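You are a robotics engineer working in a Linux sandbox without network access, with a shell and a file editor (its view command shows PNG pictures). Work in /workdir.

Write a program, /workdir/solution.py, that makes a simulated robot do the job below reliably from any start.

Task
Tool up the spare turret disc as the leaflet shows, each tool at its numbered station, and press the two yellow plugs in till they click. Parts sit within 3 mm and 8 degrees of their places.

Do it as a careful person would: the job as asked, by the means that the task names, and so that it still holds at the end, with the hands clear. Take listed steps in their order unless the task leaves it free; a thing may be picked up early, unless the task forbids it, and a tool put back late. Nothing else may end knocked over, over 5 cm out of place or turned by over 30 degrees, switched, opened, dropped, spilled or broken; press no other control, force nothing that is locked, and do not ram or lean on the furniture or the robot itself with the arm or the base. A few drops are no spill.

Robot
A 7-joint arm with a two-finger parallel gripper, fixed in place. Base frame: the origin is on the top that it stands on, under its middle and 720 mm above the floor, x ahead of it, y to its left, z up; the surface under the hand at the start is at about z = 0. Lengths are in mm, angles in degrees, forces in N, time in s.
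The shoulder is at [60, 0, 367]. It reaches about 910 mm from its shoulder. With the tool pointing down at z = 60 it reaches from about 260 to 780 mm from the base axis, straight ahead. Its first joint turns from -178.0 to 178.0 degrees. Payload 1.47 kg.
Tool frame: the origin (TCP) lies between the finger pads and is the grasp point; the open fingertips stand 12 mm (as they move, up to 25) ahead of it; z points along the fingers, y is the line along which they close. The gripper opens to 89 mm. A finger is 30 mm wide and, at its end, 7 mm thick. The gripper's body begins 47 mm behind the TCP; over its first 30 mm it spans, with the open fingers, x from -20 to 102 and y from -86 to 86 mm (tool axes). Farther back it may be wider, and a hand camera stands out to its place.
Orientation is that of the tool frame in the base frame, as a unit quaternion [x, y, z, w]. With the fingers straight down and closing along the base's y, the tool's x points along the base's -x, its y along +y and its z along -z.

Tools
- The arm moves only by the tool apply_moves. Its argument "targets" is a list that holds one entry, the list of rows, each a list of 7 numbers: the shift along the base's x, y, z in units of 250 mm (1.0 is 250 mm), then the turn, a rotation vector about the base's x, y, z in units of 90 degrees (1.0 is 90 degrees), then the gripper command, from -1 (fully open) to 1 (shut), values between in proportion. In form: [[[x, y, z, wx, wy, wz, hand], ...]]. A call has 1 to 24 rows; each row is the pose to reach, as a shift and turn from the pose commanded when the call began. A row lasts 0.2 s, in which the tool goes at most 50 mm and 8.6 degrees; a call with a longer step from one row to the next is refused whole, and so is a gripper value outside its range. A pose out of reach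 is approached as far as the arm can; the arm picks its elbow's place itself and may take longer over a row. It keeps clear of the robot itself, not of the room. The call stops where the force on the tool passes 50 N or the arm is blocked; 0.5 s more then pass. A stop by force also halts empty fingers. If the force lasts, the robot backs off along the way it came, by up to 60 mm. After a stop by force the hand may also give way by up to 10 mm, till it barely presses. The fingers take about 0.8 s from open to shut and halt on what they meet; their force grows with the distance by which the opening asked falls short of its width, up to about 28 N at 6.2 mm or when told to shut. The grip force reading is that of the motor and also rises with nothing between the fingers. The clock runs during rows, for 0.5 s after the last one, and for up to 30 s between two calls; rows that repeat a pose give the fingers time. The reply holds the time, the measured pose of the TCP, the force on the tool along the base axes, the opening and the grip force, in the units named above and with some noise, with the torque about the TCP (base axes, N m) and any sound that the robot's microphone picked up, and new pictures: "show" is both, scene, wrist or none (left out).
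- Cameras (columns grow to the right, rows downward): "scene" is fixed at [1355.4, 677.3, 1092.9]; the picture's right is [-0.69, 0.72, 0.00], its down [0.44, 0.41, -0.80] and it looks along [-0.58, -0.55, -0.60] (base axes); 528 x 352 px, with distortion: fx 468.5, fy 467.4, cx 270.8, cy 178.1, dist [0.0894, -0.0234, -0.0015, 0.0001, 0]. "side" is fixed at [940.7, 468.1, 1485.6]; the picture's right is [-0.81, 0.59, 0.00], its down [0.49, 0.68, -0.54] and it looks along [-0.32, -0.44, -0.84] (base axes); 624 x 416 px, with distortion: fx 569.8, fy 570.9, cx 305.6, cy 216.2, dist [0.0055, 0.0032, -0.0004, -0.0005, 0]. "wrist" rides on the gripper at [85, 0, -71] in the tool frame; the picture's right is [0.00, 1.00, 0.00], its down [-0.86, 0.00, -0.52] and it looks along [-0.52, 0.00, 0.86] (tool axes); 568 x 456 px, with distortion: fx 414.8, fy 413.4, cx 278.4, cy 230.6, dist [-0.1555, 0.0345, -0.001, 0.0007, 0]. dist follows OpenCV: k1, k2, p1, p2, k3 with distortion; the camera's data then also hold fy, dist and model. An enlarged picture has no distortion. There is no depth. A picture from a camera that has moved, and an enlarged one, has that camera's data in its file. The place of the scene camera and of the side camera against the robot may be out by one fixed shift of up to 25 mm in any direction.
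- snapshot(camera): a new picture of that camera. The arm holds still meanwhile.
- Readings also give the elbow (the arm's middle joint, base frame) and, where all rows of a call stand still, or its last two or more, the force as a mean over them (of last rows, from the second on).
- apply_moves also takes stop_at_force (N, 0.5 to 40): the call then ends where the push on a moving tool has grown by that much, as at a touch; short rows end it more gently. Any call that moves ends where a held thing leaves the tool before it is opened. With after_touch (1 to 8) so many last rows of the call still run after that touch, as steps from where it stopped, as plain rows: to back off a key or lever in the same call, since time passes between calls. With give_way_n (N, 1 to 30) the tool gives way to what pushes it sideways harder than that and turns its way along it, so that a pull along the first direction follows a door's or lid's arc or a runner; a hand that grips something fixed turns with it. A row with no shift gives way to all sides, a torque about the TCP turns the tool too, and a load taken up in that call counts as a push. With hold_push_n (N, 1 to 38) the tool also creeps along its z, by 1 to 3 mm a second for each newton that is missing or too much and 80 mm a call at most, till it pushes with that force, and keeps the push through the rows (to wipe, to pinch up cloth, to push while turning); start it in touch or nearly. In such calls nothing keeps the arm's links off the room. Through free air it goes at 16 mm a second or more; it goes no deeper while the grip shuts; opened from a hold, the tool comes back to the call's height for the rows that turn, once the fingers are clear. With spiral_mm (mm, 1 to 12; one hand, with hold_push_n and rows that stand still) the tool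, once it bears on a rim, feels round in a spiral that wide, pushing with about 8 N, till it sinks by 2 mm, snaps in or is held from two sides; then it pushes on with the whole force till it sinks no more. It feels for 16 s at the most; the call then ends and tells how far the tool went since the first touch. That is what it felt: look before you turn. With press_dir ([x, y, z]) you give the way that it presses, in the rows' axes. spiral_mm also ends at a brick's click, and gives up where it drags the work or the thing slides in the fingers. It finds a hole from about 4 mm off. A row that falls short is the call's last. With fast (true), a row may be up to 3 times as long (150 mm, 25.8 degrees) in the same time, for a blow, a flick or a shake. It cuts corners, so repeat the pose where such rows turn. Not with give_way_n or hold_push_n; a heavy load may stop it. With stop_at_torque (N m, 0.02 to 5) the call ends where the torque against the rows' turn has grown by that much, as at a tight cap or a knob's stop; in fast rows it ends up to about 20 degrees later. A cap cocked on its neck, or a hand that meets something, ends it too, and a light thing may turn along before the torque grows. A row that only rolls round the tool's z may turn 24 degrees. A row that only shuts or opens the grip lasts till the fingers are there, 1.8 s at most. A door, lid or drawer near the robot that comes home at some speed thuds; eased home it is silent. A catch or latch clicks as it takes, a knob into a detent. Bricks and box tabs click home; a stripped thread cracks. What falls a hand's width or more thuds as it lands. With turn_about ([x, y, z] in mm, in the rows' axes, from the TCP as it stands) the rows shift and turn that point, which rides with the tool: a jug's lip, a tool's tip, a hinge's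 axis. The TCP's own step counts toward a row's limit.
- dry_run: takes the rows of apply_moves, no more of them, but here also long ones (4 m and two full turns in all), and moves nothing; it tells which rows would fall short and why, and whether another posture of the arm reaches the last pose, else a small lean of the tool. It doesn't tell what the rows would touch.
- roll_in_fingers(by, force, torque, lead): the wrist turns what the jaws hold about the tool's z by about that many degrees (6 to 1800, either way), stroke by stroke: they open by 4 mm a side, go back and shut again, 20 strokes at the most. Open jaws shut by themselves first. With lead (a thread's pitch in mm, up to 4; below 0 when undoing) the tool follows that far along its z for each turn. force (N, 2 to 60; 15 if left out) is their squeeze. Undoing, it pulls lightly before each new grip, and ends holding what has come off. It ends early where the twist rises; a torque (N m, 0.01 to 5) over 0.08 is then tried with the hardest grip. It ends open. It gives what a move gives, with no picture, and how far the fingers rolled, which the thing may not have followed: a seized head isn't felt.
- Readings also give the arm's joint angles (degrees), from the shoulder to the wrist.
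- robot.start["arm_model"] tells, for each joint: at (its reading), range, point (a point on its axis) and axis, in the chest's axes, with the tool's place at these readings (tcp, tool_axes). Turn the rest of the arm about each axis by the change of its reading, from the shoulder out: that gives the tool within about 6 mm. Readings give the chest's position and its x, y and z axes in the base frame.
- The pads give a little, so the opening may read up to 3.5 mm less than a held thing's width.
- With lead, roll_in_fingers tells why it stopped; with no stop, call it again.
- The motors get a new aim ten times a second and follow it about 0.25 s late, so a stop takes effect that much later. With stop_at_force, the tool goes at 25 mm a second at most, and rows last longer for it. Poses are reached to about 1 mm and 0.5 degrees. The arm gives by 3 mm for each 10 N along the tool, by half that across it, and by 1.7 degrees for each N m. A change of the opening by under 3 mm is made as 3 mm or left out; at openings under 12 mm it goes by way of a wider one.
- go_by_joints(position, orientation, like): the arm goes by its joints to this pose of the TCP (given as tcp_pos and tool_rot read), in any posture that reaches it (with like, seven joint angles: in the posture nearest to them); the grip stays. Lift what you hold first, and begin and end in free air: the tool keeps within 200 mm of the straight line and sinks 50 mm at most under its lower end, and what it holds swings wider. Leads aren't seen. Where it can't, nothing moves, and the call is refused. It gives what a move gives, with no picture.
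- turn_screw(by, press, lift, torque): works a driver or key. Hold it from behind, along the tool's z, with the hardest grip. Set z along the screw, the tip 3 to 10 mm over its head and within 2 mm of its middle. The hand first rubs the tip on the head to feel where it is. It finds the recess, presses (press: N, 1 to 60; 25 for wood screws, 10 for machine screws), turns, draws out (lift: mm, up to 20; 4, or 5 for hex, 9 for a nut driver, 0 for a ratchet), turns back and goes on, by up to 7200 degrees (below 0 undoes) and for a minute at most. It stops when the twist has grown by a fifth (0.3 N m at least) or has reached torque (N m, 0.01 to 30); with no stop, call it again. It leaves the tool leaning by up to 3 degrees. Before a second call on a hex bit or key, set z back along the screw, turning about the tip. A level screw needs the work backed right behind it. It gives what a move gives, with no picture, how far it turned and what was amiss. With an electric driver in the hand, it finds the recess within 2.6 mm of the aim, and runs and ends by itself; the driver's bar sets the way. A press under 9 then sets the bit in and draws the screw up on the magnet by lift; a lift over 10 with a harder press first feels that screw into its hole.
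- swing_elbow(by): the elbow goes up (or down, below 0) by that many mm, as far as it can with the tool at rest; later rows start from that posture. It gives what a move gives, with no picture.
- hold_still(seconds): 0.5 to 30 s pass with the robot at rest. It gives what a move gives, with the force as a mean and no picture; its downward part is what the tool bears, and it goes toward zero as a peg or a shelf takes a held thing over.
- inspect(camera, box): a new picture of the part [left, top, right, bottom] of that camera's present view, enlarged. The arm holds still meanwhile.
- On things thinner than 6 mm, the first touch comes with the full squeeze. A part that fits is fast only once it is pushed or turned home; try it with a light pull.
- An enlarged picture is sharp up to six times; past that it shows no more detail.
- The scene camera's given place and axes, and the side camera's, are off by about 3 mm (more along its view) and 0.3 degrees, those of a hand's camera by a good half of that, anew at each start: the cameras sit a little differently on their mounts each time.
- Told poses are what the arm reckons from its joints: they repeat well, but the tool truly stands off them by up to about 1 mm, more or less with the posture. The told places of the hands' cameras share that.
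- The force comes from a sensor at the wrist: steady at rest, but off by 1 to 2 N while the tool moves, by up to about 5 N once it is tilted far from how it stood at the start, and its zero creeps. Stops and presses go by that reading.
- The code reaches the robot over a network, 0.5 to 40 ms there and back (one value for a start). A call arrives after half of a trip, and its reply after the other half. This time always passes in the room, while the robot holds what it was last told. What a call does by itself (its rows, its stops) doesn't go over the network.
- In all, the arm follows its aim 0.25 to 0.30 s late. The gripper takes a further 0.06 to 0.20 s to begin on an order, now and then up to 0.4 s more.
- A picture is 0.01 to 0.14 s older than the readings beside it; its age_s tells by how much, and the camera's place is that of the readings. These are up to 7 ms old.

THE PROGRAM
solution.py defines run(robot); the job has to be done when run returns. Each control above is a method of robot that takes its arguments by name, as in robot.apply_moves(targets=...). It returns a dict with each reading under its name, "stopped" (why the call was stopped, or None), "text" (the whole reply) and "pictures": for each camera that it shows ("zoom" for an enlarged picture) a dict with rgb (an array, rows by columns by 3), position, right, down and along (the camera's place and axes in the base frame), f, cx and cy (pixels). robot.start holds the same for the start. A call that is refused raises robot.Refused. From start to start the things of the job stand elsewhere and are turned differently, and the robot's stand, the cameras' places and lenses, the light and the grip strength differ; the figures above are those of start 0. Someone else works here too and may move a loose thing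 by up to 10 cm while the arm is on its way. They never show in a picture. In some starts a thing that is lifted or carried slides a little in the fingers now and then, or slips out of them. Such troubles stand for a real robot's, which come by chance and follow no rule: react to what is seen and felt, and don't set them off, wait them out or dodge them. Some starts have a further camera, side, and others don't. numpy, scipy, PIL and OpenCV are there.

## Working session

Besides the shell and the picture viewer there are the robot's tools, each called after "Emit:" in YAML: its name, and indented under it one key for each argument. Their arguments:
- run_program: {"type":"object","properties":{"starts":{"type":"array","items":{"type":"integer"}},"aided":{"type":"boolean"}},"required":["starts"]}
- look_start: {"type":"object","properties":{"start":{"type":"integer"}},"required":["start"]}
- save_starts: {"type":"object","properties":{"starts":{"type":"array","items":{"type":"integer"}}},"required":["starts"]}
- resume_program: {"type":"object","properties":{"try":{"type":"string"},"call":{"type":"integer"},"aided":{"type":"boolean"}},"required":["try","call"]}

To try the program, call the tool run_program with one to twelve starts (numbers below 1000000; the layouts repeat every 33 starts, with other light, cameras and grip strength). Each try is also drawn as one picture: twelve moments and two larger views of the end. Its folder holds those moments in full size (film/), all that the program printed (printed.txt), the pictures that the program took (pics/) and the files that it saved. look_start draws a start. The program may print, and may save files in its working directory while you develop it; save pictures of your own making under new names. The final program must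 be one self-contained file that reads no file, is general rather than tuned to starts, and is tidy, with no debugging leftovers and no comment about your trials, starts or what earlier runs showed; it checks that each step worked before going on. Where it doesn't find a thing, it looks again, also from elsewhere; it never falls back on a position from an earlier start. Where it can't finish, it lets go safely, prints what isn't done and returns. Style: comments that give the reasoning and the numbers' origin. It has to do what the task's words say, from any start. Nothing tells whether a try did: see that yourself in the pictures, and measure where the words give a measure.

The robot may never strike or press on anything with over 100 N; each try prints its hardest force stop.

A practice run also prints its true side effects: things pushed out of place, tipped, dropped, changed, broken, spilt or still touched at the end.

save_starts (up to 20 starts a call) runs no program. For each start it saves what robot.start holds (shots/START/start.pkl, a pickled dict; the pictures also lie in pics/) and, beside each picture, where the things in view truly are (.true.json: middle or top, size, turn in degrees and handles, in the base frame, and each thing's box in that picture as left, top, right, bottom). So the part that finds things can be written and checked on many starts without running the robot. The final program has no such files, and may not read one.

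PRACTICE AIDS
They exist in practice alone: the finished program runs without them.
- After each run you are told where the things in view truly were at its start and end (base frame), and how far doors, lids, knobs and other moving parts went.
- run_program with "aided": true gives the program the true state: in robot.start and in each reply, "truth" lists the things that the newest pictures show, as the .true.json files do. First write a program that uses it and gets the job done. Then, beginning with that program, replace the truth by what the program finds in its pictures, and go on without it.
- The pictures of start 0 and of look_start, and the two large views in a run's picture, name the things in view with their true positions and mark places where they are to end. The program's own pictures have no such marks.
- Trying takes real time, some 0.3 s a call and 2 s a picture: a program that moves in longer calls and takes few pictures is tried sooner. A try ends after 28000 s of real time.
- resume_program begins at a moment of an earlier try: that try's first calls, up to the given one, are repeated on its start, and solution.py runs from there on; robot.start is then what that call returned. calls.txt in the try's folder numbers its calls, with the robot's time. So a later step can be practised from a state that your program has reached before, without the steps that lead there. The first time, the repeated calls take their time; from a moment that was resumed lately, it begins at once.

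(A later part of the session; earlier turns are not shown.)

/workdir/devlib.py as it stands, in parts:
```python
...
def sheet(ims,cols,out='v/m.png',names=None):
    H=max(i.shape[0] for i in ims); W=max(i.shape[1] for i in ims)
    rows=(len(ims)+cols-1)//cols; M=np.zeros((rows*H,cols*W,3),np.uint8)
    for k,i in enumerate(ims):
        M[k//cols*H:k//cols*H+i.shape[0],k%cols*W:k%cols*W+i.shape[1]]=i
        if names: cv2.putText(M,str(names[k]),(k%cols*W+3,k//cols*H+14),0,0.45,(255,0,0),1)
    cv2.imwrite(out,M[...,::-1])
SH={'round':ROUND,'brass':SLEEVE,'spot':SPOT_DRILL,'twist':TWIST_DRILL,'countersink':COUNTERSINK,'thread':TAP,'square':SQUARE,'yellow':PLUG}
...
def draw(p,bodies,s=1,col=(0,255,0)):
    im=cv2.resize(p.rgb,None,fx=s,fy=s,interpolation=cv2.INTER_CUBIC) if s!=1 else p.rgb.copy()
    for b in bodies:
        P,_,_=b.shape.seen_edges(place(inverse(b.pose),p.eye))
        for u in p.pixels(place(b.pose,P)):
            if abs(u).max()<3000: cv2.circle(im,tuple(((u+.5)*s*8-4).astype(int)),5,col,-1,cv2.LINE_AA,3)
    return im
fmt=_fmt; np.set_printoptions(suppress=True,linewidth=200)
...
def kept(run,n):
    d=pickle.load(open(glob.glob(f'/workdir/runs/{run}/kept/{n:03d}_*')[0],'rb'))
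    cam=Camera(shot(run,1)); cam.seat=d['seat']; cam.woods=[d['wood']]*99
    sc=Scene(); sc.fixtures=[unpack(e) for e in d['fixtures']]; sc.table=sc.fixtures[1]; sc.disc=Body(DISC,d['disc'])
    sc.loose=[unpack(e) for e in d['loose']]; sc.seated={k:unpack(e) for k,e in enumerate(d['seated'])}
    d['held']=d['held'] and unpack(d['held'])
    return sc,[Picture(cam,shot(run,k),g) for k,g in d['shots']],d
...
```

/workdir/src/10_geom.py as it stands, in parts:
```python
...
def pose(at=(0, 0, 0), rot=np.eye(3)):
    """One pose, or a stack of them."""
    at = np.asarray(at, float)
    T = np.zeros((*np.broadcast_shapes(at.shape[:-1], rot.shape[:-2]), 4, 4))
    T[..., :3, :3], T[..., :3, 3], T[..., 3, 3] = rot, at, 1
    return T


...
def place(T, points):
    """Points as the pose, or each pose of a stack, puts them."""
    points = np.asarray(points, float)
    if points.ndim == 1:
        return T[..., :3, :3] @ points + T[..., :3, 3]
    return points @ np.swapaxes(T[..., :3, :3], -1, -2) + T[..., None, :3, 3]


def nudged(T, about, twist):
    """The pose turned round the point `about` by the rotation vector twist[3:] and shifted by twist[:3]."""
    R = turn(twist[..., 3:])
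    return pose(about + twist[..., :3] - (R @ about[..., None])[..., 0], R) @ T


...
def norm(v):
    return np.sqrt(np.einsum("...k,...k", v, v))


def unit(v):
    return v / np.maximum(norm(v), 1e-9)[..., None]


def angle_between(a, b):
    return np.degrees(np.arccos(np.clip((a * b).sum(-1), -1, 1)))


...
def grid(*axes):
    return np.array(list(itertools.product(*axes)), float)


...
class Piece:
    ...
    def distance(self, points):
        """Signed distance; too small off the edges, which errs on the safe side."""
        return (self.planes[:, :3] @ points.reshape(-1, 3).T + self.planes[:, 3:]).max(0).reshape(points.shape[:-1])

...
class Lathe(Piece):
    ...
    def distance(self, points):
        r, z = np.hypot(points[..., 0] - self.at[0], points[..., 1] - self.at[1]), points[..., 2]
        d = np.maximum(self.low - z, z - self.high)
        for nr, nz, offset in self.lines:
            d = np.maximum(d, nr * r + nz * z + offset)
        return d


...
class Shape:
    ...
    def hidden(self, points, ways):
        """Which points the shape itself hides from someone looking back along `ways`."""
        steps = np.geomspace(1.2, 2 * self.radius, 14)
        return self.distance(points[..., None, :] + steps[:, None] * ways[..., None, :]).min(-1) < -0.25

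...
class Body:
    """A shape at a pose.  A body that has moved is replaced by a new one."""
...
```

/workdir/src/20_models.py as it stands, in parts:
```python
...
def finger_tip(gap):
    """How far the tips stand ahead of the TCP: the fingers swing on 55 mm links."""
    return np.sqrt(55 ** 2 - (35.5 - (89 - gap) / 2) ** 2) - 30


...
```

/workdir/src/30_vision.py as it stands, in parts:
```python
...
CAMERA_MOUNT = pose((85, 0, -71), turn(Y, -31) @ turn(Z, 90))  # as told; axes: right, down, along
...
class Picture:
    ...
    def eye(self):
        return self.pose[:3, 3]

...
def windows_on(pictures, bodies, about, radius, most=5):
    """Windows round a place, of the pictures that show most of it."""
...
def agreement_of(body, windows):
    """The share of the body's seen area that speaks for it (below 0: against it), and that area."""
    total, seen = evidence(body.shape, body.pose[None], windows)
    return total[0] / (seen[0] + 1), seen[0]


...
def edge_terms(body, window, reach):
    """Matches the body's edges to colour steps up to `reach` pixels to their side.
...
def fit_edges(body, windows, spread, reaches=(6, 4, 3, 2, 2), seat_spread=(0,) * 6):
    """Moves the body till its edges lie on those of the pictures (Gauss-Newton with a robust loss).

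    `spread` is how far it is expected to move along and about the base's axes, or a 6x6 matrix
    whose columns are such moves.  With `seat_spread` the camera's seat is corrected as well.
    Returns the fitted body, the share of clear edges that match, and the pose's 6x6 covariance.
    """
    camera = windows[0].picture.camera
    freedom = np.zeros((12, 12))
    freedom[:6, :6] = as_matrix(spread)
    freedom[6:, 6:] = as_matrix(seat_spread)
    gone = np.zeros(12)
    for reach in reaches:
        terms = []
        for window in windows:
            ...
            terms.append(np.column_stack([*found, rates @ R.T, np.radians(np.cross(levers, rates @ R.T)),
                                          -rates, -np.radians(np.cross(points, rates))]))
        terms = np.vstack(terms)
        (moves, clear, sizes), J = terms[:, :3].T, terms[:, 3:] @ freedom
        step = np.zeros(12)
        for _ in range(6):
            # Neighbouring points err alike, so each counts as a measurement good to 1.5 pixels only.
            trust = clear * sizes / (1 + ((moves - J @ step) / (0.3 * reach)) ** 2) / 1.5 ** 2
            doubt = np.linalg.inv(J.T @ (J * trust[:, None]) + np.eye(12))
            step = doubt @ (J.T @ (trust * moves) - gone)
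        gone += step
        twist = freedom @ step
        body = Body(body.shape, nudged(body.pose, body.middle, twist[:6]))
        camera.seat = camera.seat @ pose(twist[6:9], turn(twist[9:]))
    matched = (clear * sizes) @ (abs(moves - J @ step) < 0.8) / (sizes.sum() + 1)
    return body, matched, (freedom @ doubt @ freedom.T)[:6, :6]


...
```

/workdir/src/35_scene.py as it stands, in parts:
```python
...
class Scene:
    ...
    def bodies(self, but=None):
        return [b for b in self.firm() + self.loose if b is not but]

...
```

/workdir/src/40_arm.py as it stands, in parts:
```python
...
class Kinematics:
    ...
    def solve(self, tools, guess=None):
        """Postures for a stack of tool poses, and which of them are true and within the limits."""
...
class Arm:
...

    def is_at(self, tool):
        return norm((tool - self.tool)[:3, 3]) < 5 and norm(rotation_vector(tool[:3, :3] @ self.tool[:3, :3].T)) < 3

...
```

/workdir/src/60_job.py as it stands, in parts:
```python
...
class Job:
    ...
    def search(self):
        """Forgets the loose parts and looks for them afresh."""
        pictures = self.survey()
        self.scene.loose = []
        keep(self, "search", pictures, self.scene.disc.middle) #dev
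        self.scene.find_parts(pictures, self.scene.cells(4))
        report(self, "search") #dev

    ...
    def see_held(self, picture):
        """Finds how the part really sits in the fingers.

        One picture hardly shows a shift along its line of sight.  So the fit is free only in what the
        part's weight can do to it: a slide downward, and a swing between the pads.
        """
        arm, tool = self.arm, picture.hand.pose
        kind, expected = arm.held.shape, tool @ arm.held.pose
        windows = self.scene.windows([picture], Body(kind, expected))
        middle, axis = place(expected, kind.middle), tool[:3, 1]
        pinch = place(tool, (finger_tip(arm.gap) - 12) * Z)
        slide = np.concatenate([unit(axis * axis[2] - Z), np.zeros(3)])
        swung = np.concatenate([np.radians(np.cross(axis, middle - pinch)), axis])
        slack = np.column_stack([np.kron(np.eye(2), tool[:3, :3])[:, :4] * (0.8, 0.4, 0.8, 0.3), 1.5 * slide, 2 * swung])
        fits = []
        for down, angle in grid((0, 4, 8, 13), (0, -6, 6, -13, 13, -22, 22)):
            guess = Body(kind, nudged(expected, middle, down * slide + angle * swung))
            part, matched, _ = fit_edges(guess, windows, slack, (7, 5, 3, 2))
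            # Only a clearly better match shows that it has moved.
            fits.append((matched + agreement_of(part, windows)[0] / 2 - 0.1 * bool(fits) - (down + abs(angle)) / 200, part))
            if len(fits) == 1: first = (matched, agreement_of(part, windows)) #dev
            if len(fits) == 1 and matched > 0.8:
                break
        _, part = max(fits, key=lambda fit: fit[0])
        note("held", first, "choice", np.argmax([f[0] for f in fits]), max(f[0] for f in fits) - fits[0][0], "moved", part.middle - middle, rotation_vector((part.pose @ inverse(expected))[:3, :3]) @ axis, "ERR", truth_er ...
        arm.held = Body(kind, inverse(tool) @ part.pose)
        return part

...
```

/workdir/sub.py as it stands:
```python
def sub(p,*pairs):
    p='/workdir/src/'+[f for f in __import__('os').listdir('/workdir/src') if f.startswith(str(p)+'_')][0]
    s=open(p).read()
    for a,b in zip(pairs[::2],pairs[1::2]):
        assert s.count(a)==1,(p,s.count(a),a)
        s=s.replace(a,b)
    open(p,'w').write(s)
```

View /workdir/v/m.png

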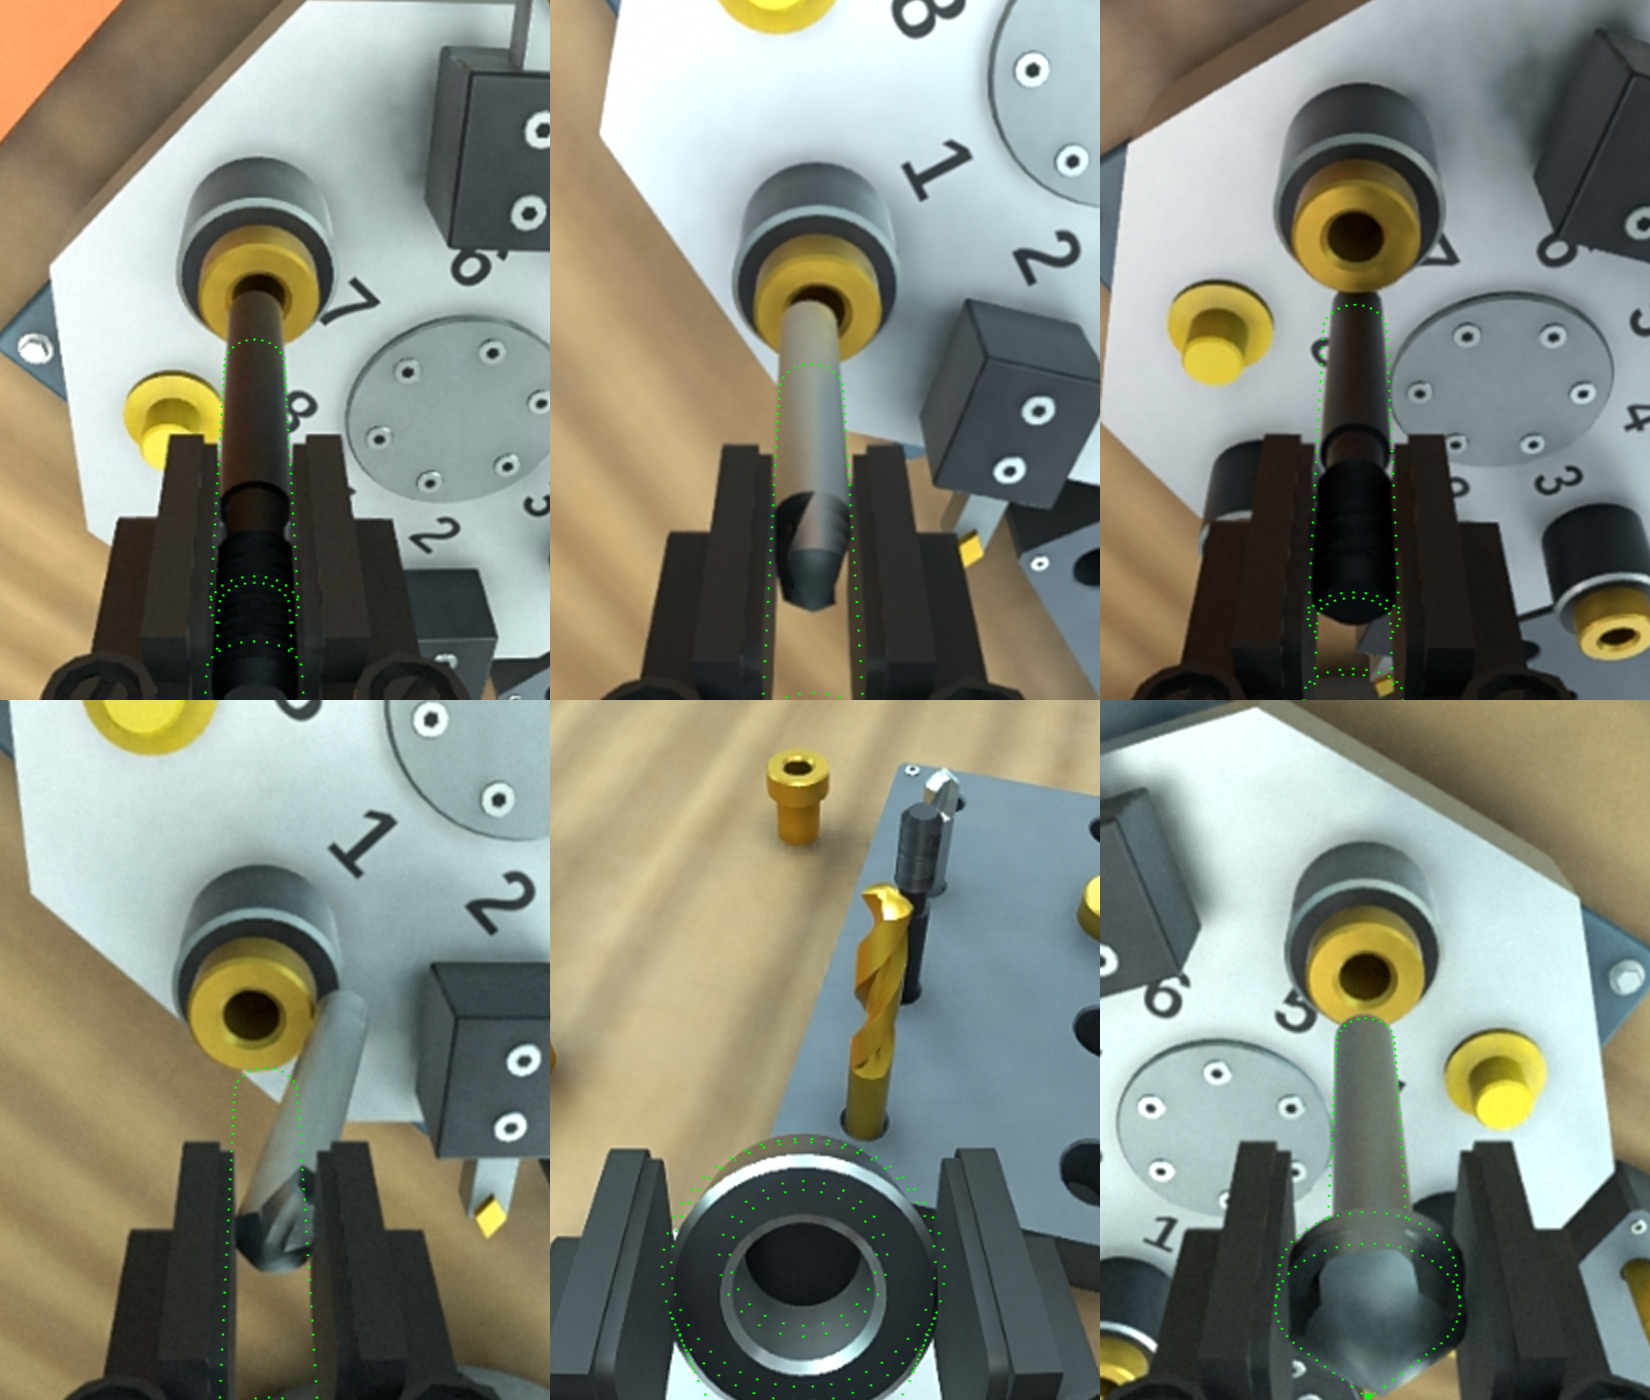

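```bash
cd /workdir && cat > t17.py <<'EOF'
# regression of see_held: python3 t17.py shard(0/1); env SEL=bad|all
from devlib import *
import devlib, re
_STATE=devlib._STATE
class A: pass
def cases():
    out=[]
    for run in sorted(os.path.basename(r) for r in glob.glob('runs/02[3-9]_*')+glob.glob('runs/0[3-9]?_*')):
        if not os.path.exists(f'runs/{run}/log.txt'): continue
        n=None; prev=-9
        for l in open(f'runs/{run}/log.txt'):
            w=l.split()
            if len(w)>4 and w[2]=='kept' and w[4]=='held': n=int(w[3])
            elif len(w)>4 and w[2]=='held':
                m=float(w[3][1:]); first=n!=prev+1; prev=n
                e=re.search(r'ERR \[(.*?)\]',l); e=np.array(e.group(1).split(),float) if e else None
                mv=np.array(re.search(r'moved \[(.*?)\]',l).group(1).split(),float)
                if first: out.append((run,n,m,e,mv))
    return out
def run_case(run,n):
    sc,pics,d=kept(run,n)
    j=A(); j.scene=sc; j.arm=A(); j.arm.held=d['held']; j.arm.gap=d['shots'][0][1]
    exp=Body(d['held'].shape,pics[0].hand.pose@d['held'].pose)
    th=[t for t in d['truth'] if SH.get(t['name'].split()[0]) is exp.shape and norm(exp.middle-t['centre'])<55]
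    t=time.time(); b=Job.see_held(j,pics[0]); t=time.time()-t
    return exp,b,th[-1] if th else None,t,pics[0]
if __name__=='__main__':
    C=cases(); sel=os.environ.get('SEL','bad')
    if sel=='bad': C=[c for c in C if c[2]<0.6 or c[3] is None or norm(c[3])>3 or norm(c[4])>2]
    print(len(C)); T=[]
    for run,n,m,e,mv in C[int(sys.argv[1])::2]:
        exp,b,t,dt,_=run_case(run,n); T.append(dt)
        if t is None: print(run,n,exp.shape.name,'no truth'); continue
        e0,e1=exp.middle-t['centre'],b.middle-t['centre']; tl=angle_between(b.pose[:3,2],Z)
        if norm(e0)>3 or norm(e1)>3 or abs(tl-t['tilt'])>4:
            print('%-12s %3d %-8s m%.2f before %s T%d  after %s T%d  true T%d %s'%(run,n,exp.shape.name[:8],m,fmt(e0),angle_between(exp.pose[:3,2],Z),fmt(e1),tl,t['tilt'],'BAD' if norm(e1)>3.5 or abs(tl-t['tilt'])>5 else ''))
    print('time',np.mean(T),np.max(T))
EOF
cat both.sh; time bash both.sh t17.py
```

```text
export OMP_NUM_THREADS=1 OPENBLAS_NUM_THREADS=1; python3 $1 0 > /tmp/a 2>&1 & python3 $1 1 > /tmp/b 2>&1; wait; cat /tmp/a /tmp/b
148
023_start7    85 thread t m0.33 before [1.0 -0.3 23.6] T0  after [1.3 -0.1 23.7] T0  true T0 BAD
024_start15   33 round ho m0.26 before [-0.1 0.4 6.4] T0  after [-0.1 0.9 0.1] T0  true T1 
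025_start27   87 twist dr m0.57 before [-0.8 -0.5 1.8] T0  after [-0.7 -0.9 -3.4] T3  true T0 BAD
025_start32   19 square h m0.54 before [2.5 2.3 1.0] T0  after [-0.1 0.8 2.2] T4  true T4 
025_start32   30 round ho m0.65 before [0.5 -0.5 1.8] T0  after [1.2 -1.7 2.3] T1  true T1 
025_start32   44 round ho m0.81 before [0.4 0.4 1.6] T0  after [-1.0 0.7 3.1] T0  true T1 
025_start32   62 sleeve   m0.66 before [1.0 -1.1 1.2] T0  after [1.0 -2.5 2.4] T1  true T1 BAD
025_start32   89 thread t m0.52 before [-0.0 0.8 18.8] T0  after [-0.8 0.8 19.1] T1  true T0 BAD
025_start5     4 plug     m0.68 before [-0.3 1.9 3.3] T0  after [-0.4 2.0 1.3] T0  true T0 
025_start5    76 spot dri m0.68 before [1.1 -0.5 2.4] T0  after [0.9 -0.6 2.9] T0  true T1 
time 0.19873467651573387 0.3554818630218506
148
023_start2    34 round ho m0.25 before [0.8 -1.0 4.1] T0  after [0.8 -0.1 -0.2] T0  true T0 
024_start15   80 counters m0.52 before [-0.1 0.7 3.0] T0  after [0.1 0.5 1.8] T1  true T0 
024_start16   30 round ho m0.64 before [0.2 1.2 3.4] T0  after [-0.1 1.3 0.7] T0  true T1 
024_start18   97 thread t m0.32 before [6.0 -4.0 36.9] T0  after [6.4 -4.1 36.6] T2  true T13 BAD
024_start19   90 twist dr m0.68 before [-0.4 -0.4 0.5] T0  after [0.0 -0.4 -4.1] T3  true T1 BAD
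024_start23   29 round ho m0.15 before [-0.2 -1.4 6.2] T0  after [-0.2 -1.4 -0.4] T0  true T0 
024_start24   44 round ho m0.16 before [14.4 4.0 -2.3] T0  after [11.2 3.2 -11.5] T8  true T37 BAD
025_start31   97 spot dri m0.43 before [-1.2 -0.2 24.3] T0  after [-1.1 -0.2 23.9] T0  true T1 BAD
025_start32   24 round ho m0.72 before [-0.3 -0.5 1.2] T0  after [-1.3 -1.7 2.7] T1  true T1 
025_start32   35 round ho m0.78 before [-0.4 -0.2 0.1] T0  after [0.9 -0.5 3.2] T1  true T1 
025_start32   79 spot dri m0.31 before [4.5 6.0 31.4] T0  after [4.0 5.6 31.9] T0  true T14 BAD
025_start32   99 thread t m0.60 before [0.4 0.0 2.5] T0  after [-0.4 0.7 3.0] T0  true T1 
time 0.1973609666566591 0.40790653228759766
real	0m22.857s
user	0m43.026s
sys	0m0.739s
```

```bash
cd /workdir && cat > t18.py <<'EOF'
from t17 import *
def table(run,n):
    sc,pics,d=kept(run,n); picture=pics[0]; tool=picture.hand.pose; gap=d['shots'][0][1]
    kind, expected = d['held'].shape, tool @ d['held'].pose
    windows = windows_on([picture], sc.bodies(), place(expected,kind.middle)-15*Z, kind.radius+35)
    middle, axis = place(expected, kind.middle), tool[:3, 1]
    pinch = place(tool, (finger_tip(gap) - 12) * Z)
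    down_=unit(axis * axis[2] - Z)
    slide = np.concatenate([down_, np.zeros(3)])
    swung = np.concatenate([np.radians(np.cross(axis, middle - pinch)), axis])
    slack = np.column_stack([np.kron(np.eye(2), tool[:3, :3])[:, :4] * (0.8, 0.4, 0.8, 0.3), 1.5 * slide, 2 * swung])
    th=[t for t in d['truth'] if SH.get(t['name'].split()[0]) is kind and norm(middle-t['centre'])<55][-1]
    R=[]
    for down, angle in grid(range(0,45,4), (0, -6, 6, -13, 13, -22, 22,-33,33)):
        guess = Body(kind, nudged(pose(down*down_)@expected, pinch, np.r_[0,0,0,angle*axis]))
        part, matched, _ = fit_edges(guess, windows, slack, (7, 5, 3, 2))
        a,ar=agreement_of(part, windows)
        mv,cl,sz,_,_=edge_terms(part,windows[0],2)
        R.append((matched+a/2,down,angle,matched,a,a*ar,(cl*sz)@(abs(mv)<0.8),sz.sum(),norm(part.middle-th['centre']),angle_between(part.pose[:3,2],Z)-th['tilt']))
    R=np.array(R); print(run,n,kind.name); print('   first',R[0].round(2))
    for r in R[np.argsort(-R[:,0])[:4]]: print('        ',r.round(2))
    print('   true ',R[np.argmin(R[:,8]+abs(R[:,9])/2)].round(2))
C=[('023_start7',85),('025_start31',97),('024_start18',97),('025_start32',79),('024_start24',44),('025_start32',89),('025_start27',87),('024_start19',90),('025_start5',76),('025_start32',62)]
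for c in C[int(sys.argv[1])::2]: table(*c)
EOF
time bash both.sh t18.py
```

```text
023_start7 85 thread tap
   first [  0.64   0.     0.     0.33   0.63 242.93  30.3   92.87  23.78   0.19]
         [  0.89  20.    -6.     0.53   0.72 287.36  64.68 122.56   3.27   4.8 ]
         [  0.88  20.     0.     0.54   0.68 287.65  67.58 125.55   2.44   0.49]
         [  0.83  32.    -6.     0.49   0.69 234.58  56.52 119.71   8.95   3.2 ]
         [  0.8   40.    -6.     0.4    0.79 223.98  42.55 101.98  17.12   6.41]
   true  [  0.78  24.     0.     0.43   0.7  267.58  53.06 119.48   0.55   0.55]
024_start18 97 thread tap
   first [  0.64   0.     0.     0.32   0.65 301.52  31.66  98.58  37.39 -10.31]
         [  1.11  36.   -13.     0.72   0.78 276.93  86.91 118.95   2.02  -0.16]
         [  1.06  40.   -13.     0.66   0.8  288.42  81.25 121.26   3.57  -0.58]
         [  0.82  44.   -13.     0.42   0.8  271.51  50.9  113.34   7.61   0.74]
         [  0.79  32.   -13.     0.42   0.74 277.66  54.07 124.25   4.99  -0.86]
   true  [  1.11  36.   -13.     0.72   0.78 276.93  86.91 118.95   2.02  -0.16]
024_start24 44 round holder
   first [  0.41   0.     0.     0.16   0.49 626.08  28.31 163.5   13.64 -33.06]
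         [  0.71  12.     6.     0.4    0.61 663.83  64.95 159.97  18.04 -30.46]
         [  0.7   16.     6.     0.39   0.61 672.81  62.43 158.69  18.35 -30.11]
         [  0.66   8.     6.     0.35   0.61 717.97  54.28 151.93  13.66 -27.49]
         [  0.65  12.    13.     0.34   0.63 718.74  47.07 139.94  13.4  -24.55]
   true  [  0.28   4.    33.     0.11   0.33 406.22  17.42 138.     6.01  -4.19]
025_start27 87 twist drill
   first [  1.07   0.     0.     0.61   0.91 350.41  31.61  49.86   1.36   0.45]
         [  1.16   4.    -6.     0.7    0.93 322.95  32.78  50.6    3.58   2.85]
         [  1.13   8.    -6.     0.68   0.9  322.56  34.25  49.46   6.61   4.32]
         [  1.12   4.     0.     0.66   0.93 342.4   35.12  50.29   1.94   1.23]
         [  1.07   0.     0.     0.61   0.91 350.41  31.61  49.86   1.36   0.45]
   true  [  1.07   0.     0.     0.61   0.91 350.41  31.61  49.86   1.36   0.45]
025_start5 76 spot drill
   first [  1.05   0.     0.     0.68   0.74 234.87  40.71  59.83   2.97  -0.37]
         [  1.05   0.     0.     0.68   0.74 234.87  40.71  59.83   2.97  -0.37]
         [  1.03   4.    -6.     0.64   0.78 245.    41.42  64.01   2.11   3.83]
         [  0.99   0.    -6.     0.61   0.75 234.05  39.01  62.18   2.11   1.14]
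         [  0.9    8.    -6.     0.52   0.77 237.59  34.26  65.91   5.17   5.94]
   true  [  0.99   0.    -6.     0.61   0.75 234.05  39.01  62.18   2.11   1.14]
025_start31 97 spot drill
   first [ 0.46  0.    0.    0.37  0.17 89.66 24.61 61.82 23.94 -0.54]
         [  1.15  24.     0.     0.81   0.68 239.1   51.69  63.94   0.99   0.02]
         [  1.13  36.     0.     0.74   0.78 201.34  39.43  53.05  11.69  -0.57]
         [  1.03  28.     0.     0.67   0.73 234.85  43.02  65.68   3.84   0.23]
         [  1.    44.     0.     0.62   0.76 157.27  31.52  51.23  20.6   -0.11]
   true  [  1.15  24.     0.     0.81   0.68 239.1   51.69  63.94   0.99   0.02]
025_start32 79 spot drill
   first [  0.44   0.     0.     0.3    0.3  123.83  22.31  77.72  32.73 -13.53]
         [  0.5   36.   -13.     0.32   0.38  98.27  16.38  54.61  13.59  -0.68]
         [  0.47  20.    -6.     0.33   0.29 107.8   21.24  69.03  13.74  -7.26]
         [  0.47  44.   -13.     0.27   0.41  85.25  15.65  57.84  18.45  -1.14]
         [  0.47  40.   -13.     0.28   0.38  93.25  16.57  57.42  15.47  -1.43]
   true  [ 0.24 32.   13.    0.24  0.02  6.17 18.83 79.21 11.27 -0.26]
025_start32 89 thread tap
   first [  0.85   0.     0.     0.53   0.64 345.1   39.87  73.4   19.21   1.45]
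         [  0.95  20.     6.     0.62   0.66 426.15  64.68 102.88   1.5    1.74]
         [  0.93  20.     0.     0.61   0.64 413.67  63.75 102.51   1.32   2.04]
         [  0.92  16.     0.     0.59   0.64 417.75  62.97 103.3    1.89   2.95]
         [  0.87  16.     6.     0.54   0.66 450.71  53.92  99.84   3.87   4.98]
   true  [  0.93  20.     0.     0.61   0.64 413.67  63.75 102.51   1.32   2.04]
024_start19 90 twist drill
   first [  1.14   0.     0.     0.68   0.92 180.61  35.52  52.61   0.45  -0.61]
         [  1.29   4.    -6.     0.81   0.96 200.47  45.48  55.09   4.24   2.59]
         [  1.21   8.    -6.     0.72   0.96 195.59  42.71  57.97   7.17   3.88]
         [  1.14   0.     0.     0.68   0.92 180.61  35.52  52.61   0.45  -0.61]
         [  1.1   12.    -6.     0.64   0.92 195.74  36.39  56.61  10.2    5.18]
   true  [  1.14   0.     0.     0.68   0.92 180.61  35.52  52.61   0.45  -0.61]
025_start32 62 sleeve
   first [  1.07   0.     0.     0.65   0.83 681.92 100.   151.02   3.64   0.29]
         [  1.08   0.     6.     0.67   0.83 685.16  98.96 151.03   3.7   -0.  ]
         [  1.07   0.     0.     0.65   0.83 681.92 100.   151.02   3.64   0.29]
         [  1.03   0.    -6.     0.62   0.83 682.02  92.21 150.01   3.34   0.83]
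         [  0.79   0.   -13.     0.37   0.84 618.68  60.78 156.52   1.46   7.51]
   true  [  0.7    4.     0.     0.29   0.82 630.09  44.19 152.98   1.44   0.74]
real	0m4.892s
user	0m9.238s
sys	0m0.139s
```

```bash
cd /workdir && cp -r src src_bak_0420 && python3 - <<'EOF'
from sub import sub
sub(30, """    Returns the fitted body, the share of clear edges that match, and the pose's 6x6 covariance.
""", """    Returns the fitted body, the share of its edges that match a clear step, and how many points those are.
""",
"""            doubt = np.linalg.inv(J.T @ (J * trust[:, None]) + np.eye(12))
            step = doubt @ (J.T @ (trust * moves) - gone)
""", """            step = np.linalg.solve(J.T @ (J * trust[:, None]) + np.eye(12), J.T @ (trust * moves) - gone)
""",
"""    matched = (clear * sizes) @ (abs(moves - J @ step) < 0.8) / (sizes.sum() + 1)
    return body, matched, (freedom @ doubt @ freedom.T)[:6, :6]
""", """    matches = (clear * sizes) @ (abs(moves - J @ step) < 0.8)
    return body, matches / (sizes.sum() + 1), matches
""")
sub(60, """        windows = self.scene.windows([picture], Body(kind, expected))
        middle, axis = place(expected, kind.middle), tool[:3, 1]
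        pinch = place(tool, (finger_tip(arm.gap) - 12) * Z)
""", """        middle, axis = place(expected, kind.middle), tool[:3, 1]
        windows = windows_on([picture], self.scene.bodies(), middle - 15 * Z, kind.radius + 35)
        pinch = place(tool, (finger_tip(arm.gap) - 12) * Z)
""",
"""        for down, angle in grid((0, 4, 8, 13), (0, -6, 6, -13, 13, -22, 22)):
            guess = Body(kind, nudged(expected, middle, down * slide + angle * swung))
            part, matched, _ = fit_edges(guess, windows, slack, (7, 5, 3, 2))
            # Only a clearly better match shows that it has moved.
            fits.append((matched + agreement_of(part, windows)[0] / 2 - 0.1 * bool(fits) - (down + abs(angle)) / 200, part))
""", """        for down, angle in grid(np.arange(0, arm.grip_left(), 4), (0, -6, 6, -13, 13, -22, 22, -33, 33)):
            guess = Body(kind, nudged(pose(down * slide[:3]) @ expected, pinch, np.append(np.zeros(3), angle * axis)))
            part, matched, matches = fit_edges(guess, windows, slack, (7, 5, 3, 2))
            # Only a clearly better match shows that it has moved; a real slide makes it 1.6 to 3 times as good.
            handicap = 1.35 + (down + abs(angle)) / 250 if fits else 1
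            fits.append((matches * (1 + agreement_of(part, windows)[0]) / handicap, part))
""",
"""max(f[0] for f in fits) - fits[0][0]""", """max(f[0] for f in fits) / fits[0][0]""")
sub(40, """    def is_at(self, tool):
""", """    def grip_left(self):
        \"\"\"How far the held part can slide down before it leaves the fingers.\"\"\"
        tips = place(self.tool, grid((-15, 15), [0], [finger_tip(self.gap)]))
        return max(place(self.tool @ self.held.pose, self.held.shape.corners)[:, 2].max() - tips[:, 2].min(), 1)

    def is_at(self, tool):
""")
EOF
sed -i "s/j=A(); j.scene=sc; j.arm=A(); j.arm.held=d\['held'\]; j.arm.gap=d\['shots'\]\[0\]\[1\]/j=A(); j.scene=sc; j.arm=Arm.__new__(Arm); j.arm.tool=d['tool']; j.arm.held=d['held']; j.arm.gap=d['shots'][0][1]/" t17.py; time SEL=all bash both.sh t17.py
```

```text
516
023_start7    85 thread t m0.33 before [1.0 -0.3 23.6] T0  after [0.4 0.0 2.4] T0  true T0 
024_start16   30 round ho m0.64 before [0.2 1.2 3.4] T0  after [-0.1 1.3 0.7] T0  true T1 
024_start24   44 round ho m0.16 before [14.4 4.0 -2.3] T0  after [10.2 2.9 -14.6] T6  true T37 BAD
025_start31   84 counters m0.41 before [-0.6 1.0 0.5] T0  after [-2.3 3.8 -0.6] T6  true T2 BAD
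025_start31   97 spot dri m0.43 before [-1.2 -0.2 24.3] T0  after [-1.0 0.0 0.2] T1  true T1 
025_start32   19 square h m0.54 before [2.5 2.3 1.0] T0  after [-0.1 0.9 2.4] T4  true T4 
025_start32   30 round ho m0.65 before [0.5 -0.5 1.8] T0  after [1.2 -1.7 2.3] T1  true T1 
025_start32   44 round ho m0.81 before [0.4 0.4 1.6] T0  after [-1.0 0.7 3.1] T0  true T1 
025_start32   79 spot dri m0.31 before [4.5 6.0 31.4] T0  after [4.0 5.7 32.0] T0  true T14 BAD
025_start32   99 thread t m0.60 before [0.4 0.0 2.5] T0  after [-0.4 0.7 3.0] T0  true T1 
025_start5     4 plug     m0.68 before [-0.3 1.9 3.3] T0  after [-0.4 2.0 1.4] T0  true T0 
time 0.4122391846752906 1.1513218879699707
516
023_start2    23 square h m0.55 before [1.3 1.1 1.2] T0  after [2.4 1.6 1.5] T1  true T5 
023_start2    34 round ho m0.25 before [0.8 -1.0 4.1] T0  after [0.9 -0.1 -0.2] T0  true T0 
023_start6    84 twist dr m0.69 before [-0.1 2.9 1.5] T0  after [-0.3 2.6 0.9] T1  true T1 
024_start15   33 round ho m0.26 before [-0.1 0.4 6.4] T0  after [-0.1 1.0 0.1] T0  true T1 
024_start15   80 counters m0.52 before [-0.1 0.7 3.0] T0  after [0.1 0.5 1.8] T1  true T0 
024_start18   97 thread t m0.32 before [6.0 -4.0 36.9] T0  after [-1.9 0.4 0.7] T12  true T13 
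024_start23   29 round ho m0.15 before [-0.2 -1.4 6.2] T0  after [-0.2 -1.4 -0.3] T0  true T0 
025_start31   25 square h m0.57 before [-1.1 0.2 1.6] T90  after [-1.6 -0.9 -1.0] T85  true T91 BAD
025_start32   24 round ho m0.72 before [-0.3 -0.5 1.2] T0  after [-1.3 -1.7 2.7] T1  true T1 
025_start32   35 round ho m0.78 before [-0.4 -0.2 0.1] T0  after [0.9 -0.5 3.2] T1  true T1 
025_start32   62 sleeve   m0.66 before [1.0 -1.1 1.2] T0  after [1.0 -2.5 2.4] T1  true T1 BAD
025_start32   89 thread t m0.52 before [-0.0 0.8 18.8] T0  after [-0.9 -0.3 1.1] T1  true T0 
025_start5    20 square h m0.62 before [-3.0 1.7 -0.7] T0  after [-1.5 1.8 -1.0] T2  true T1 
time 0.40902689261029856 1.0726597309112549
real	2m11.347s
user	4m12.832s
sys	0m2.246s
```

```bash
cd /workdir && cat > t19.py <<'EOF'
from t17 import *
devlib._LOG=sys.stdout
ims=[]
for run,n in (('025_start31',84),('025_start31',85),('025_start31',25),('025_start32',62),('025_start32',89),('025_start5',4)):
    exp,b,t,dt,p=run_case(run,n); print(t['centre'],t['tilt'])
    im=draw(p,[exp],2); im2=draw(p,[b],2,(255,0,0)); m=(im2==(255,0,0)).all(-1); im[m]=(255,0,0)
    ims.append(im[250:900,300:850])
sheet(ims,3)
EOF
python3 t19.py
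```

```text
  0    0.0 held (0.38 (0.85 159.61)) choice 1 1.34 moved [-1.7 2.8 -1.0] -5.82 ERR 
[399.0, -371.0, 164.0] 2
  0    0.0 held (0.53 (0.91 284.68)) choice 4 1.16 moved [2.8 -4.7 3.2] 10.39 ERR 
[399.0, -369.0, 152.0] 4
  0    0.0 held (0.57 (0.94 2536.54)) choice 2 1.02 moved [-0.5 -1.1 -2.6] 4.62 ERR 
[521.0, 0.0, 57.0] 91
  0    0.0 held (0.65 (0.83 823.65)) choice 0 1.00 moved [-0.0 -1.5 1.2] -0.79 ERR 
[389.0, -279.0, 131.0] 1
  0    0.0 held (0.53 (0.64 539.54)) choice 47 1.14 moved [-0.9 -1.1 -17.7] 1.79 ERR 
[40.0, -461.0, 72.0] 0
  0    0.0 held (0.68 (0.58 613.81)) choice 0 1.00 moved [-0.1 0.0 -2.0] 0.02 ERR 
[410.0, -8.0, 89.0] 0
```

View /workdir/v/m.png

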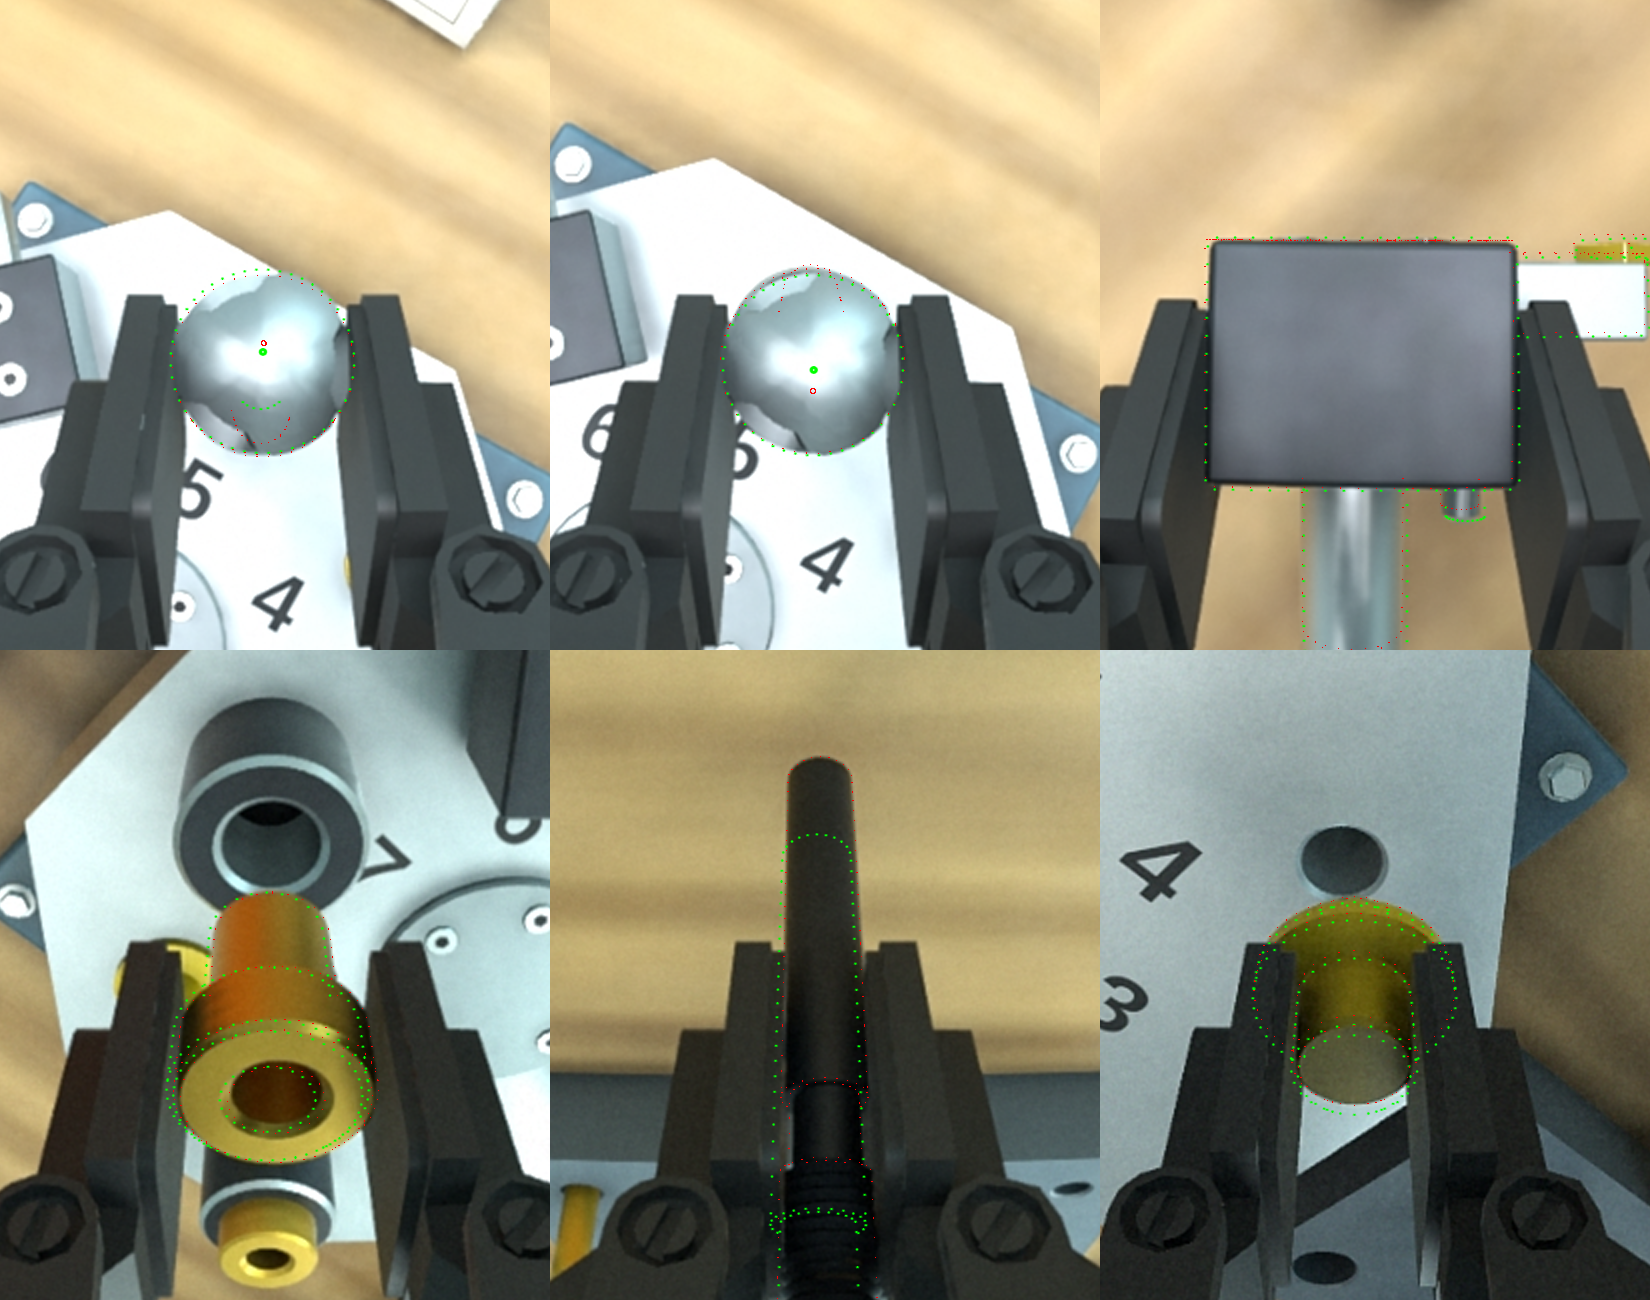

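```bash
cd /workdir && python3 - <<'EOF'
from sub import sub
sub(10, '''    def cast(self, starts, rays):
        """How many of its lengths each ray goes till it meets the piece (inf if never), and each face's plane."""
        rate = self.planes[:, :3] @ np.atleast_2d(rays).T + 1e-12
        reach = -(self.planes[:, :3] @ np.atleast_2d(starts).T + self.planes[:, 3:]) / rate
        entries = np.where(rate < 0, reach, -np.inf)
        near, far = entries.max(0), np.where(rate > 0, reach, np.inf).min(0)
        return np.where((near < far) & (near > 0), near, np.inf), entries
''', '''    def crossings(self, starts, rays, inset=0):
        """After how many of its lengths each ray goes in through each face's plane, and is out of the piece again."""
        rate = self.planes[:, :3] @ np.atleast_2d(rays).T + 1e-12
        reach = -(self.planes[:, :3] @ np.atleast_2d(starts).T + self.planes[:, 3:] + inset) / rate
        return np.where(rate < 0, reach, -np.inf), np.where(rate > 0, reach, np.inf).min(0)

    def cast(self, starts, rays):
        """How many of its lengths each ray goes till it meets the piece (inf if never), and each face's plane."""
        entries, far = self.crossings(starts, rays)
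        near = entries.max(0)
        return np.where((near < far) & (near > 0), near, np.inf), entries
''', '''        steps = np.geomspace(1.2, 2 * self.radius, 14)
        return self.distance(points[..., None, :] + steps[:, None] * ways[..., None, :]).min(-1) < -0.25
''', '''        crossings = (piece.crossings(points, ways, inset=0.25) for piece in self.pieces)
        return np.any([entries.max(0, initial=1.2) < far for entries, far in crossings], axis=0)
''', '''self.hidden(points, way[None])''', '''self.hidden(points, way)''')
sub(50, '''    A good grasp has its contact spread wide, near the pads' middle and near the part's centre of weight.
''', '''    A good grasp has its contact spread wide, near the pads' middle and near the part's centre of weight,
    and does not show the part to the camera end on, for it would then hide both its foot and its hole.
''', '''    return np.concatenate(poses), np.concatenate(costs)
''', '''    poses = np.concatenate(poses)
    off_axis = angle_between(unit(place(poses, CAMERA_MOUNT[:3, 3]) - kind.middle), Z)
    return poses, np.concatenate(costs) + 0.7 * np.exp(-(off_axis / 14) ** 2)
''')
EOF
python3 t19.py; cat t5.py t6.py
```

```text
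  0    0.0 held (0.40 (0.85 160.12)) choice 1 1.21 moved [-1.5 2.5 -1.1] -5.11 ERR 
[399.0, -371.0, 164.0] 2
  0    0.0 held (0.53 (0.91 284.68)) choice 4 1.09 moved [2.8 -4.7 3.2] 10.35 ERR 
[399.0, -369.0, 152.0] 4
  0    0.0 held (0.57 (0.94 2536.19)) choice 2 1.02 moved [-0.5 -1.1 -2.6] 4.64 ERR 
[521.0, 0.0, 57.0] 91
  0    0.0 held (0.66 (0.83 823.26)) choice 0 1.00 moved [-0.0 -1.4 1.2] -0.81 ERR 
[389.0, -279.0, 131.0] 1
  0    0.0 held (0.53 (0.64 539.54)) choice 47 1.14 moved [-0.9 -1.1 -17.7] 1.79 ERR 
[40.0, -461.0, 72.0] 0
  0    0.0 held (0.71 (0.57 607.22)) choice 0 1.00 moved [-0.1 0.0 -2.0] -0.02 ERR 
[410.0, -8.0, 89.0] 0
# regression of the part finder on stored pictures
from devlib import *
def shifted(sc,b,pics):
    w=sc.windows(pics,b); ax=unit(b.pose[:3,2]*[1,1,0]+1e-3*X); side=np.cross(Z,ax); L=b.shape.length
    S=[side*16,-side*16]+([ax*L*.7,-ax*L*.7] if abs(b.pose[2,2])<.6 else [ax*16,-ax*16])
    t,a=evidence(b.shape,pose(np.array([0*Z]+S))@b.pose,w); return t/(a+1)
def listing(tag,sc,pics,th,about=None):
    for b in sc.loose:
        if not hasattr(b,'note'): continue
        t=min(th,key=lambda t:norm(b.middle-t['centre'])); real=norm(b.middle-t['centre'])<25
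        ok=real and SH.get(t['name'].split()[0]) is b.shape
        if not ok or b.shape.paint=='steel' or b.shape is TAP or b.note[2]<.3: print(tag,'ok   ' if ok else 'WRONG' if real else 'GHOST',b.shape.name,np.int_(b.middle),'T%d'%angle_between(b.pose[:3,2],Z),fmt(b.note),shifted(sc,b,pics).round(2))
    for t in th:
        if t['name'].split()[0] in SH and (about is None or norm((t['centre']-about)[:2])<40) and min(norm(b.middle-t['centre']) for b in sc.loose+list(sc.seated.values()))>15: print(tag,'MISSING',t['name'],t['centre'],t['tilt'])
if __name__=='__main__':
  half=int(sys.argv[1])
  for f in sorted(glob.glob('runs/014_start0/kept/*'))[half::2]:
    n=int(os.path.basename(f)[:3])
    if f.endswith(('close.pkl','survey.pkl','search.pkl')):
        sc,pics,d=kept('014_start0',n); th=d['truth']
        if d['tag']=='close':
            sc.loose=[b for b in sc.loose if b.shape.paint!='steel' and b.shape is not TAP or abs(b.pose[2,2])>.6]
            sc.revise(pics,d['about'],110); listing(n,sc,pics,th,d['about'])
        else:
            sc.loose=[]; sc.find_parts(pics,sc.cells(4)); listing('S%d'%n,sc,pics,th)
from t5 import *
for r in sorted(glob.glob('runs/011_*'))[int(sys.argv[1])::2]:
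    cam,P,th=load(r[5:]); pics=[p for k,p in P.items() if k[0]=='s']; cal=[p for k,p in P.items() if k[0]=='c']
    sc=Scene(); t=time.time(); sc.find_fixtures(pics)
    sc.disc=seat_camera(pics[::2]+cal,sc.disc,lambda:sc.windows(cal,sc.disc)); sc.refit_fixtures(pics+cal)
    sc.find_parts(pics+cal,sc.cells(4))
    print(r[9:],round(time.time()-t),'min matched',min(b.note[2] for b in sc.loose).round(2),'min prod',min(b.note[2]*b.note[1] for b in sc.loose).round(2),compare(sc.loose,th))
```

```bash
cd /workdir && python3 - <<'EOF'
from sub import sub
sub(60, """            handicap = 1.35 + (down + abs(angle)) / 250 if fits else 1
            fits.append((matches * (1 + agreement_of(part, windows)[0]) / handicap, part))
""", """            handicap = 1.27 + (down + abs(angle)) / 250 if fits else 1
            fits.append(((matches + 15) * (1 + agreement_of(part, windows)[0]) / handicap, part))
""", "a real slide makes it 1.6 to 3 times as good", "a real slide makes it 1.5 to 3 times as good")
EOF
python3 t19.py;  time SEL=bad bash both.sh t17.py | grep -v "T[01] $"
```

```text
  0    0.0 held (0.40 (0.85 160.12)) choice 1 1.07 moved [-1.5 2.5 -1.1] -5.11 ERR 
[399.0, -371.0, 164.0] 2
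  0    0.0 held (0.53 (0.91 284.68)) choice 4 1.00 moved [2.8 -4.7 3.2] 10.35 ERR 
[399.0, -369.0, 152.0] 4
  0    0.0 held (0.57 (0.94 2536.19)) choice 2 1.03 moved [-0.5 -1.1 -2.6] 4.64 ERR 
[521.0, 0.0, 57.0] 91
  0    0.0 held (0.66 (0.83 823.26)) choice 0 1.00 moved [-0.0 -1.4 1.2] -0.81 ERR 
[389.0, -279.0, 131.0] 1
  0    0.0 held (0.53 (0.64 539.54)) choice 47 1.08 moved [-0.9 -1.1 -17.7] 1.79 ERR 
[40.0, -461.0, 72.0] 0
  0    0.0 held (0.71 (0.57 607.22)) choice 0 1.00 moved [-0.1 0.0 -2.0] -0.02 ERR 
[410.0, -8.0, 89.0] 0
148
025_start32   19 square h m0.54 before [2.5 2.3 1.0] T0  after [-0.1 0.9 2.3] T4  true T4 
025_start32   62 sleeve   m0.66 before [1.0 -1.1 1.2] T0  after [1.0 -2.5 2.4] T1  true T1 BAD
time 0.49826720920768947 0.9266738891601562
148
024_start18   97 thread t m0.32 before [6.0 -4.0 36.9] T0  after [-1.9 0.4 0.7] T12  true T13 
024_start24   44 round ho m0.16 before [14.4 4.0 -2.3] T0  after [10.2 2.9 -14.6] T6  true T37 BAD
025_start31   25 square h m0.57 before [-1.1 0.2 1.6] T90  after [-1.6 -0.9 -1.0] T85  true T91 BAD
025_start31   84 counters m0.41 before [-0.6 1.0 0.5] T0  after [-2.1 3.5 -0.6] T5  true T2 BAD
025_start32   79 spot dri m0.31 before [4.5 6.0 31.4] T0  after [4.0 5.7 32.0] T0  true T14 BAD
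time 0.48044805913358124 0.9806187152862549
real	0m44.426s
user	1m25.556s
sys	0m0.749s
```

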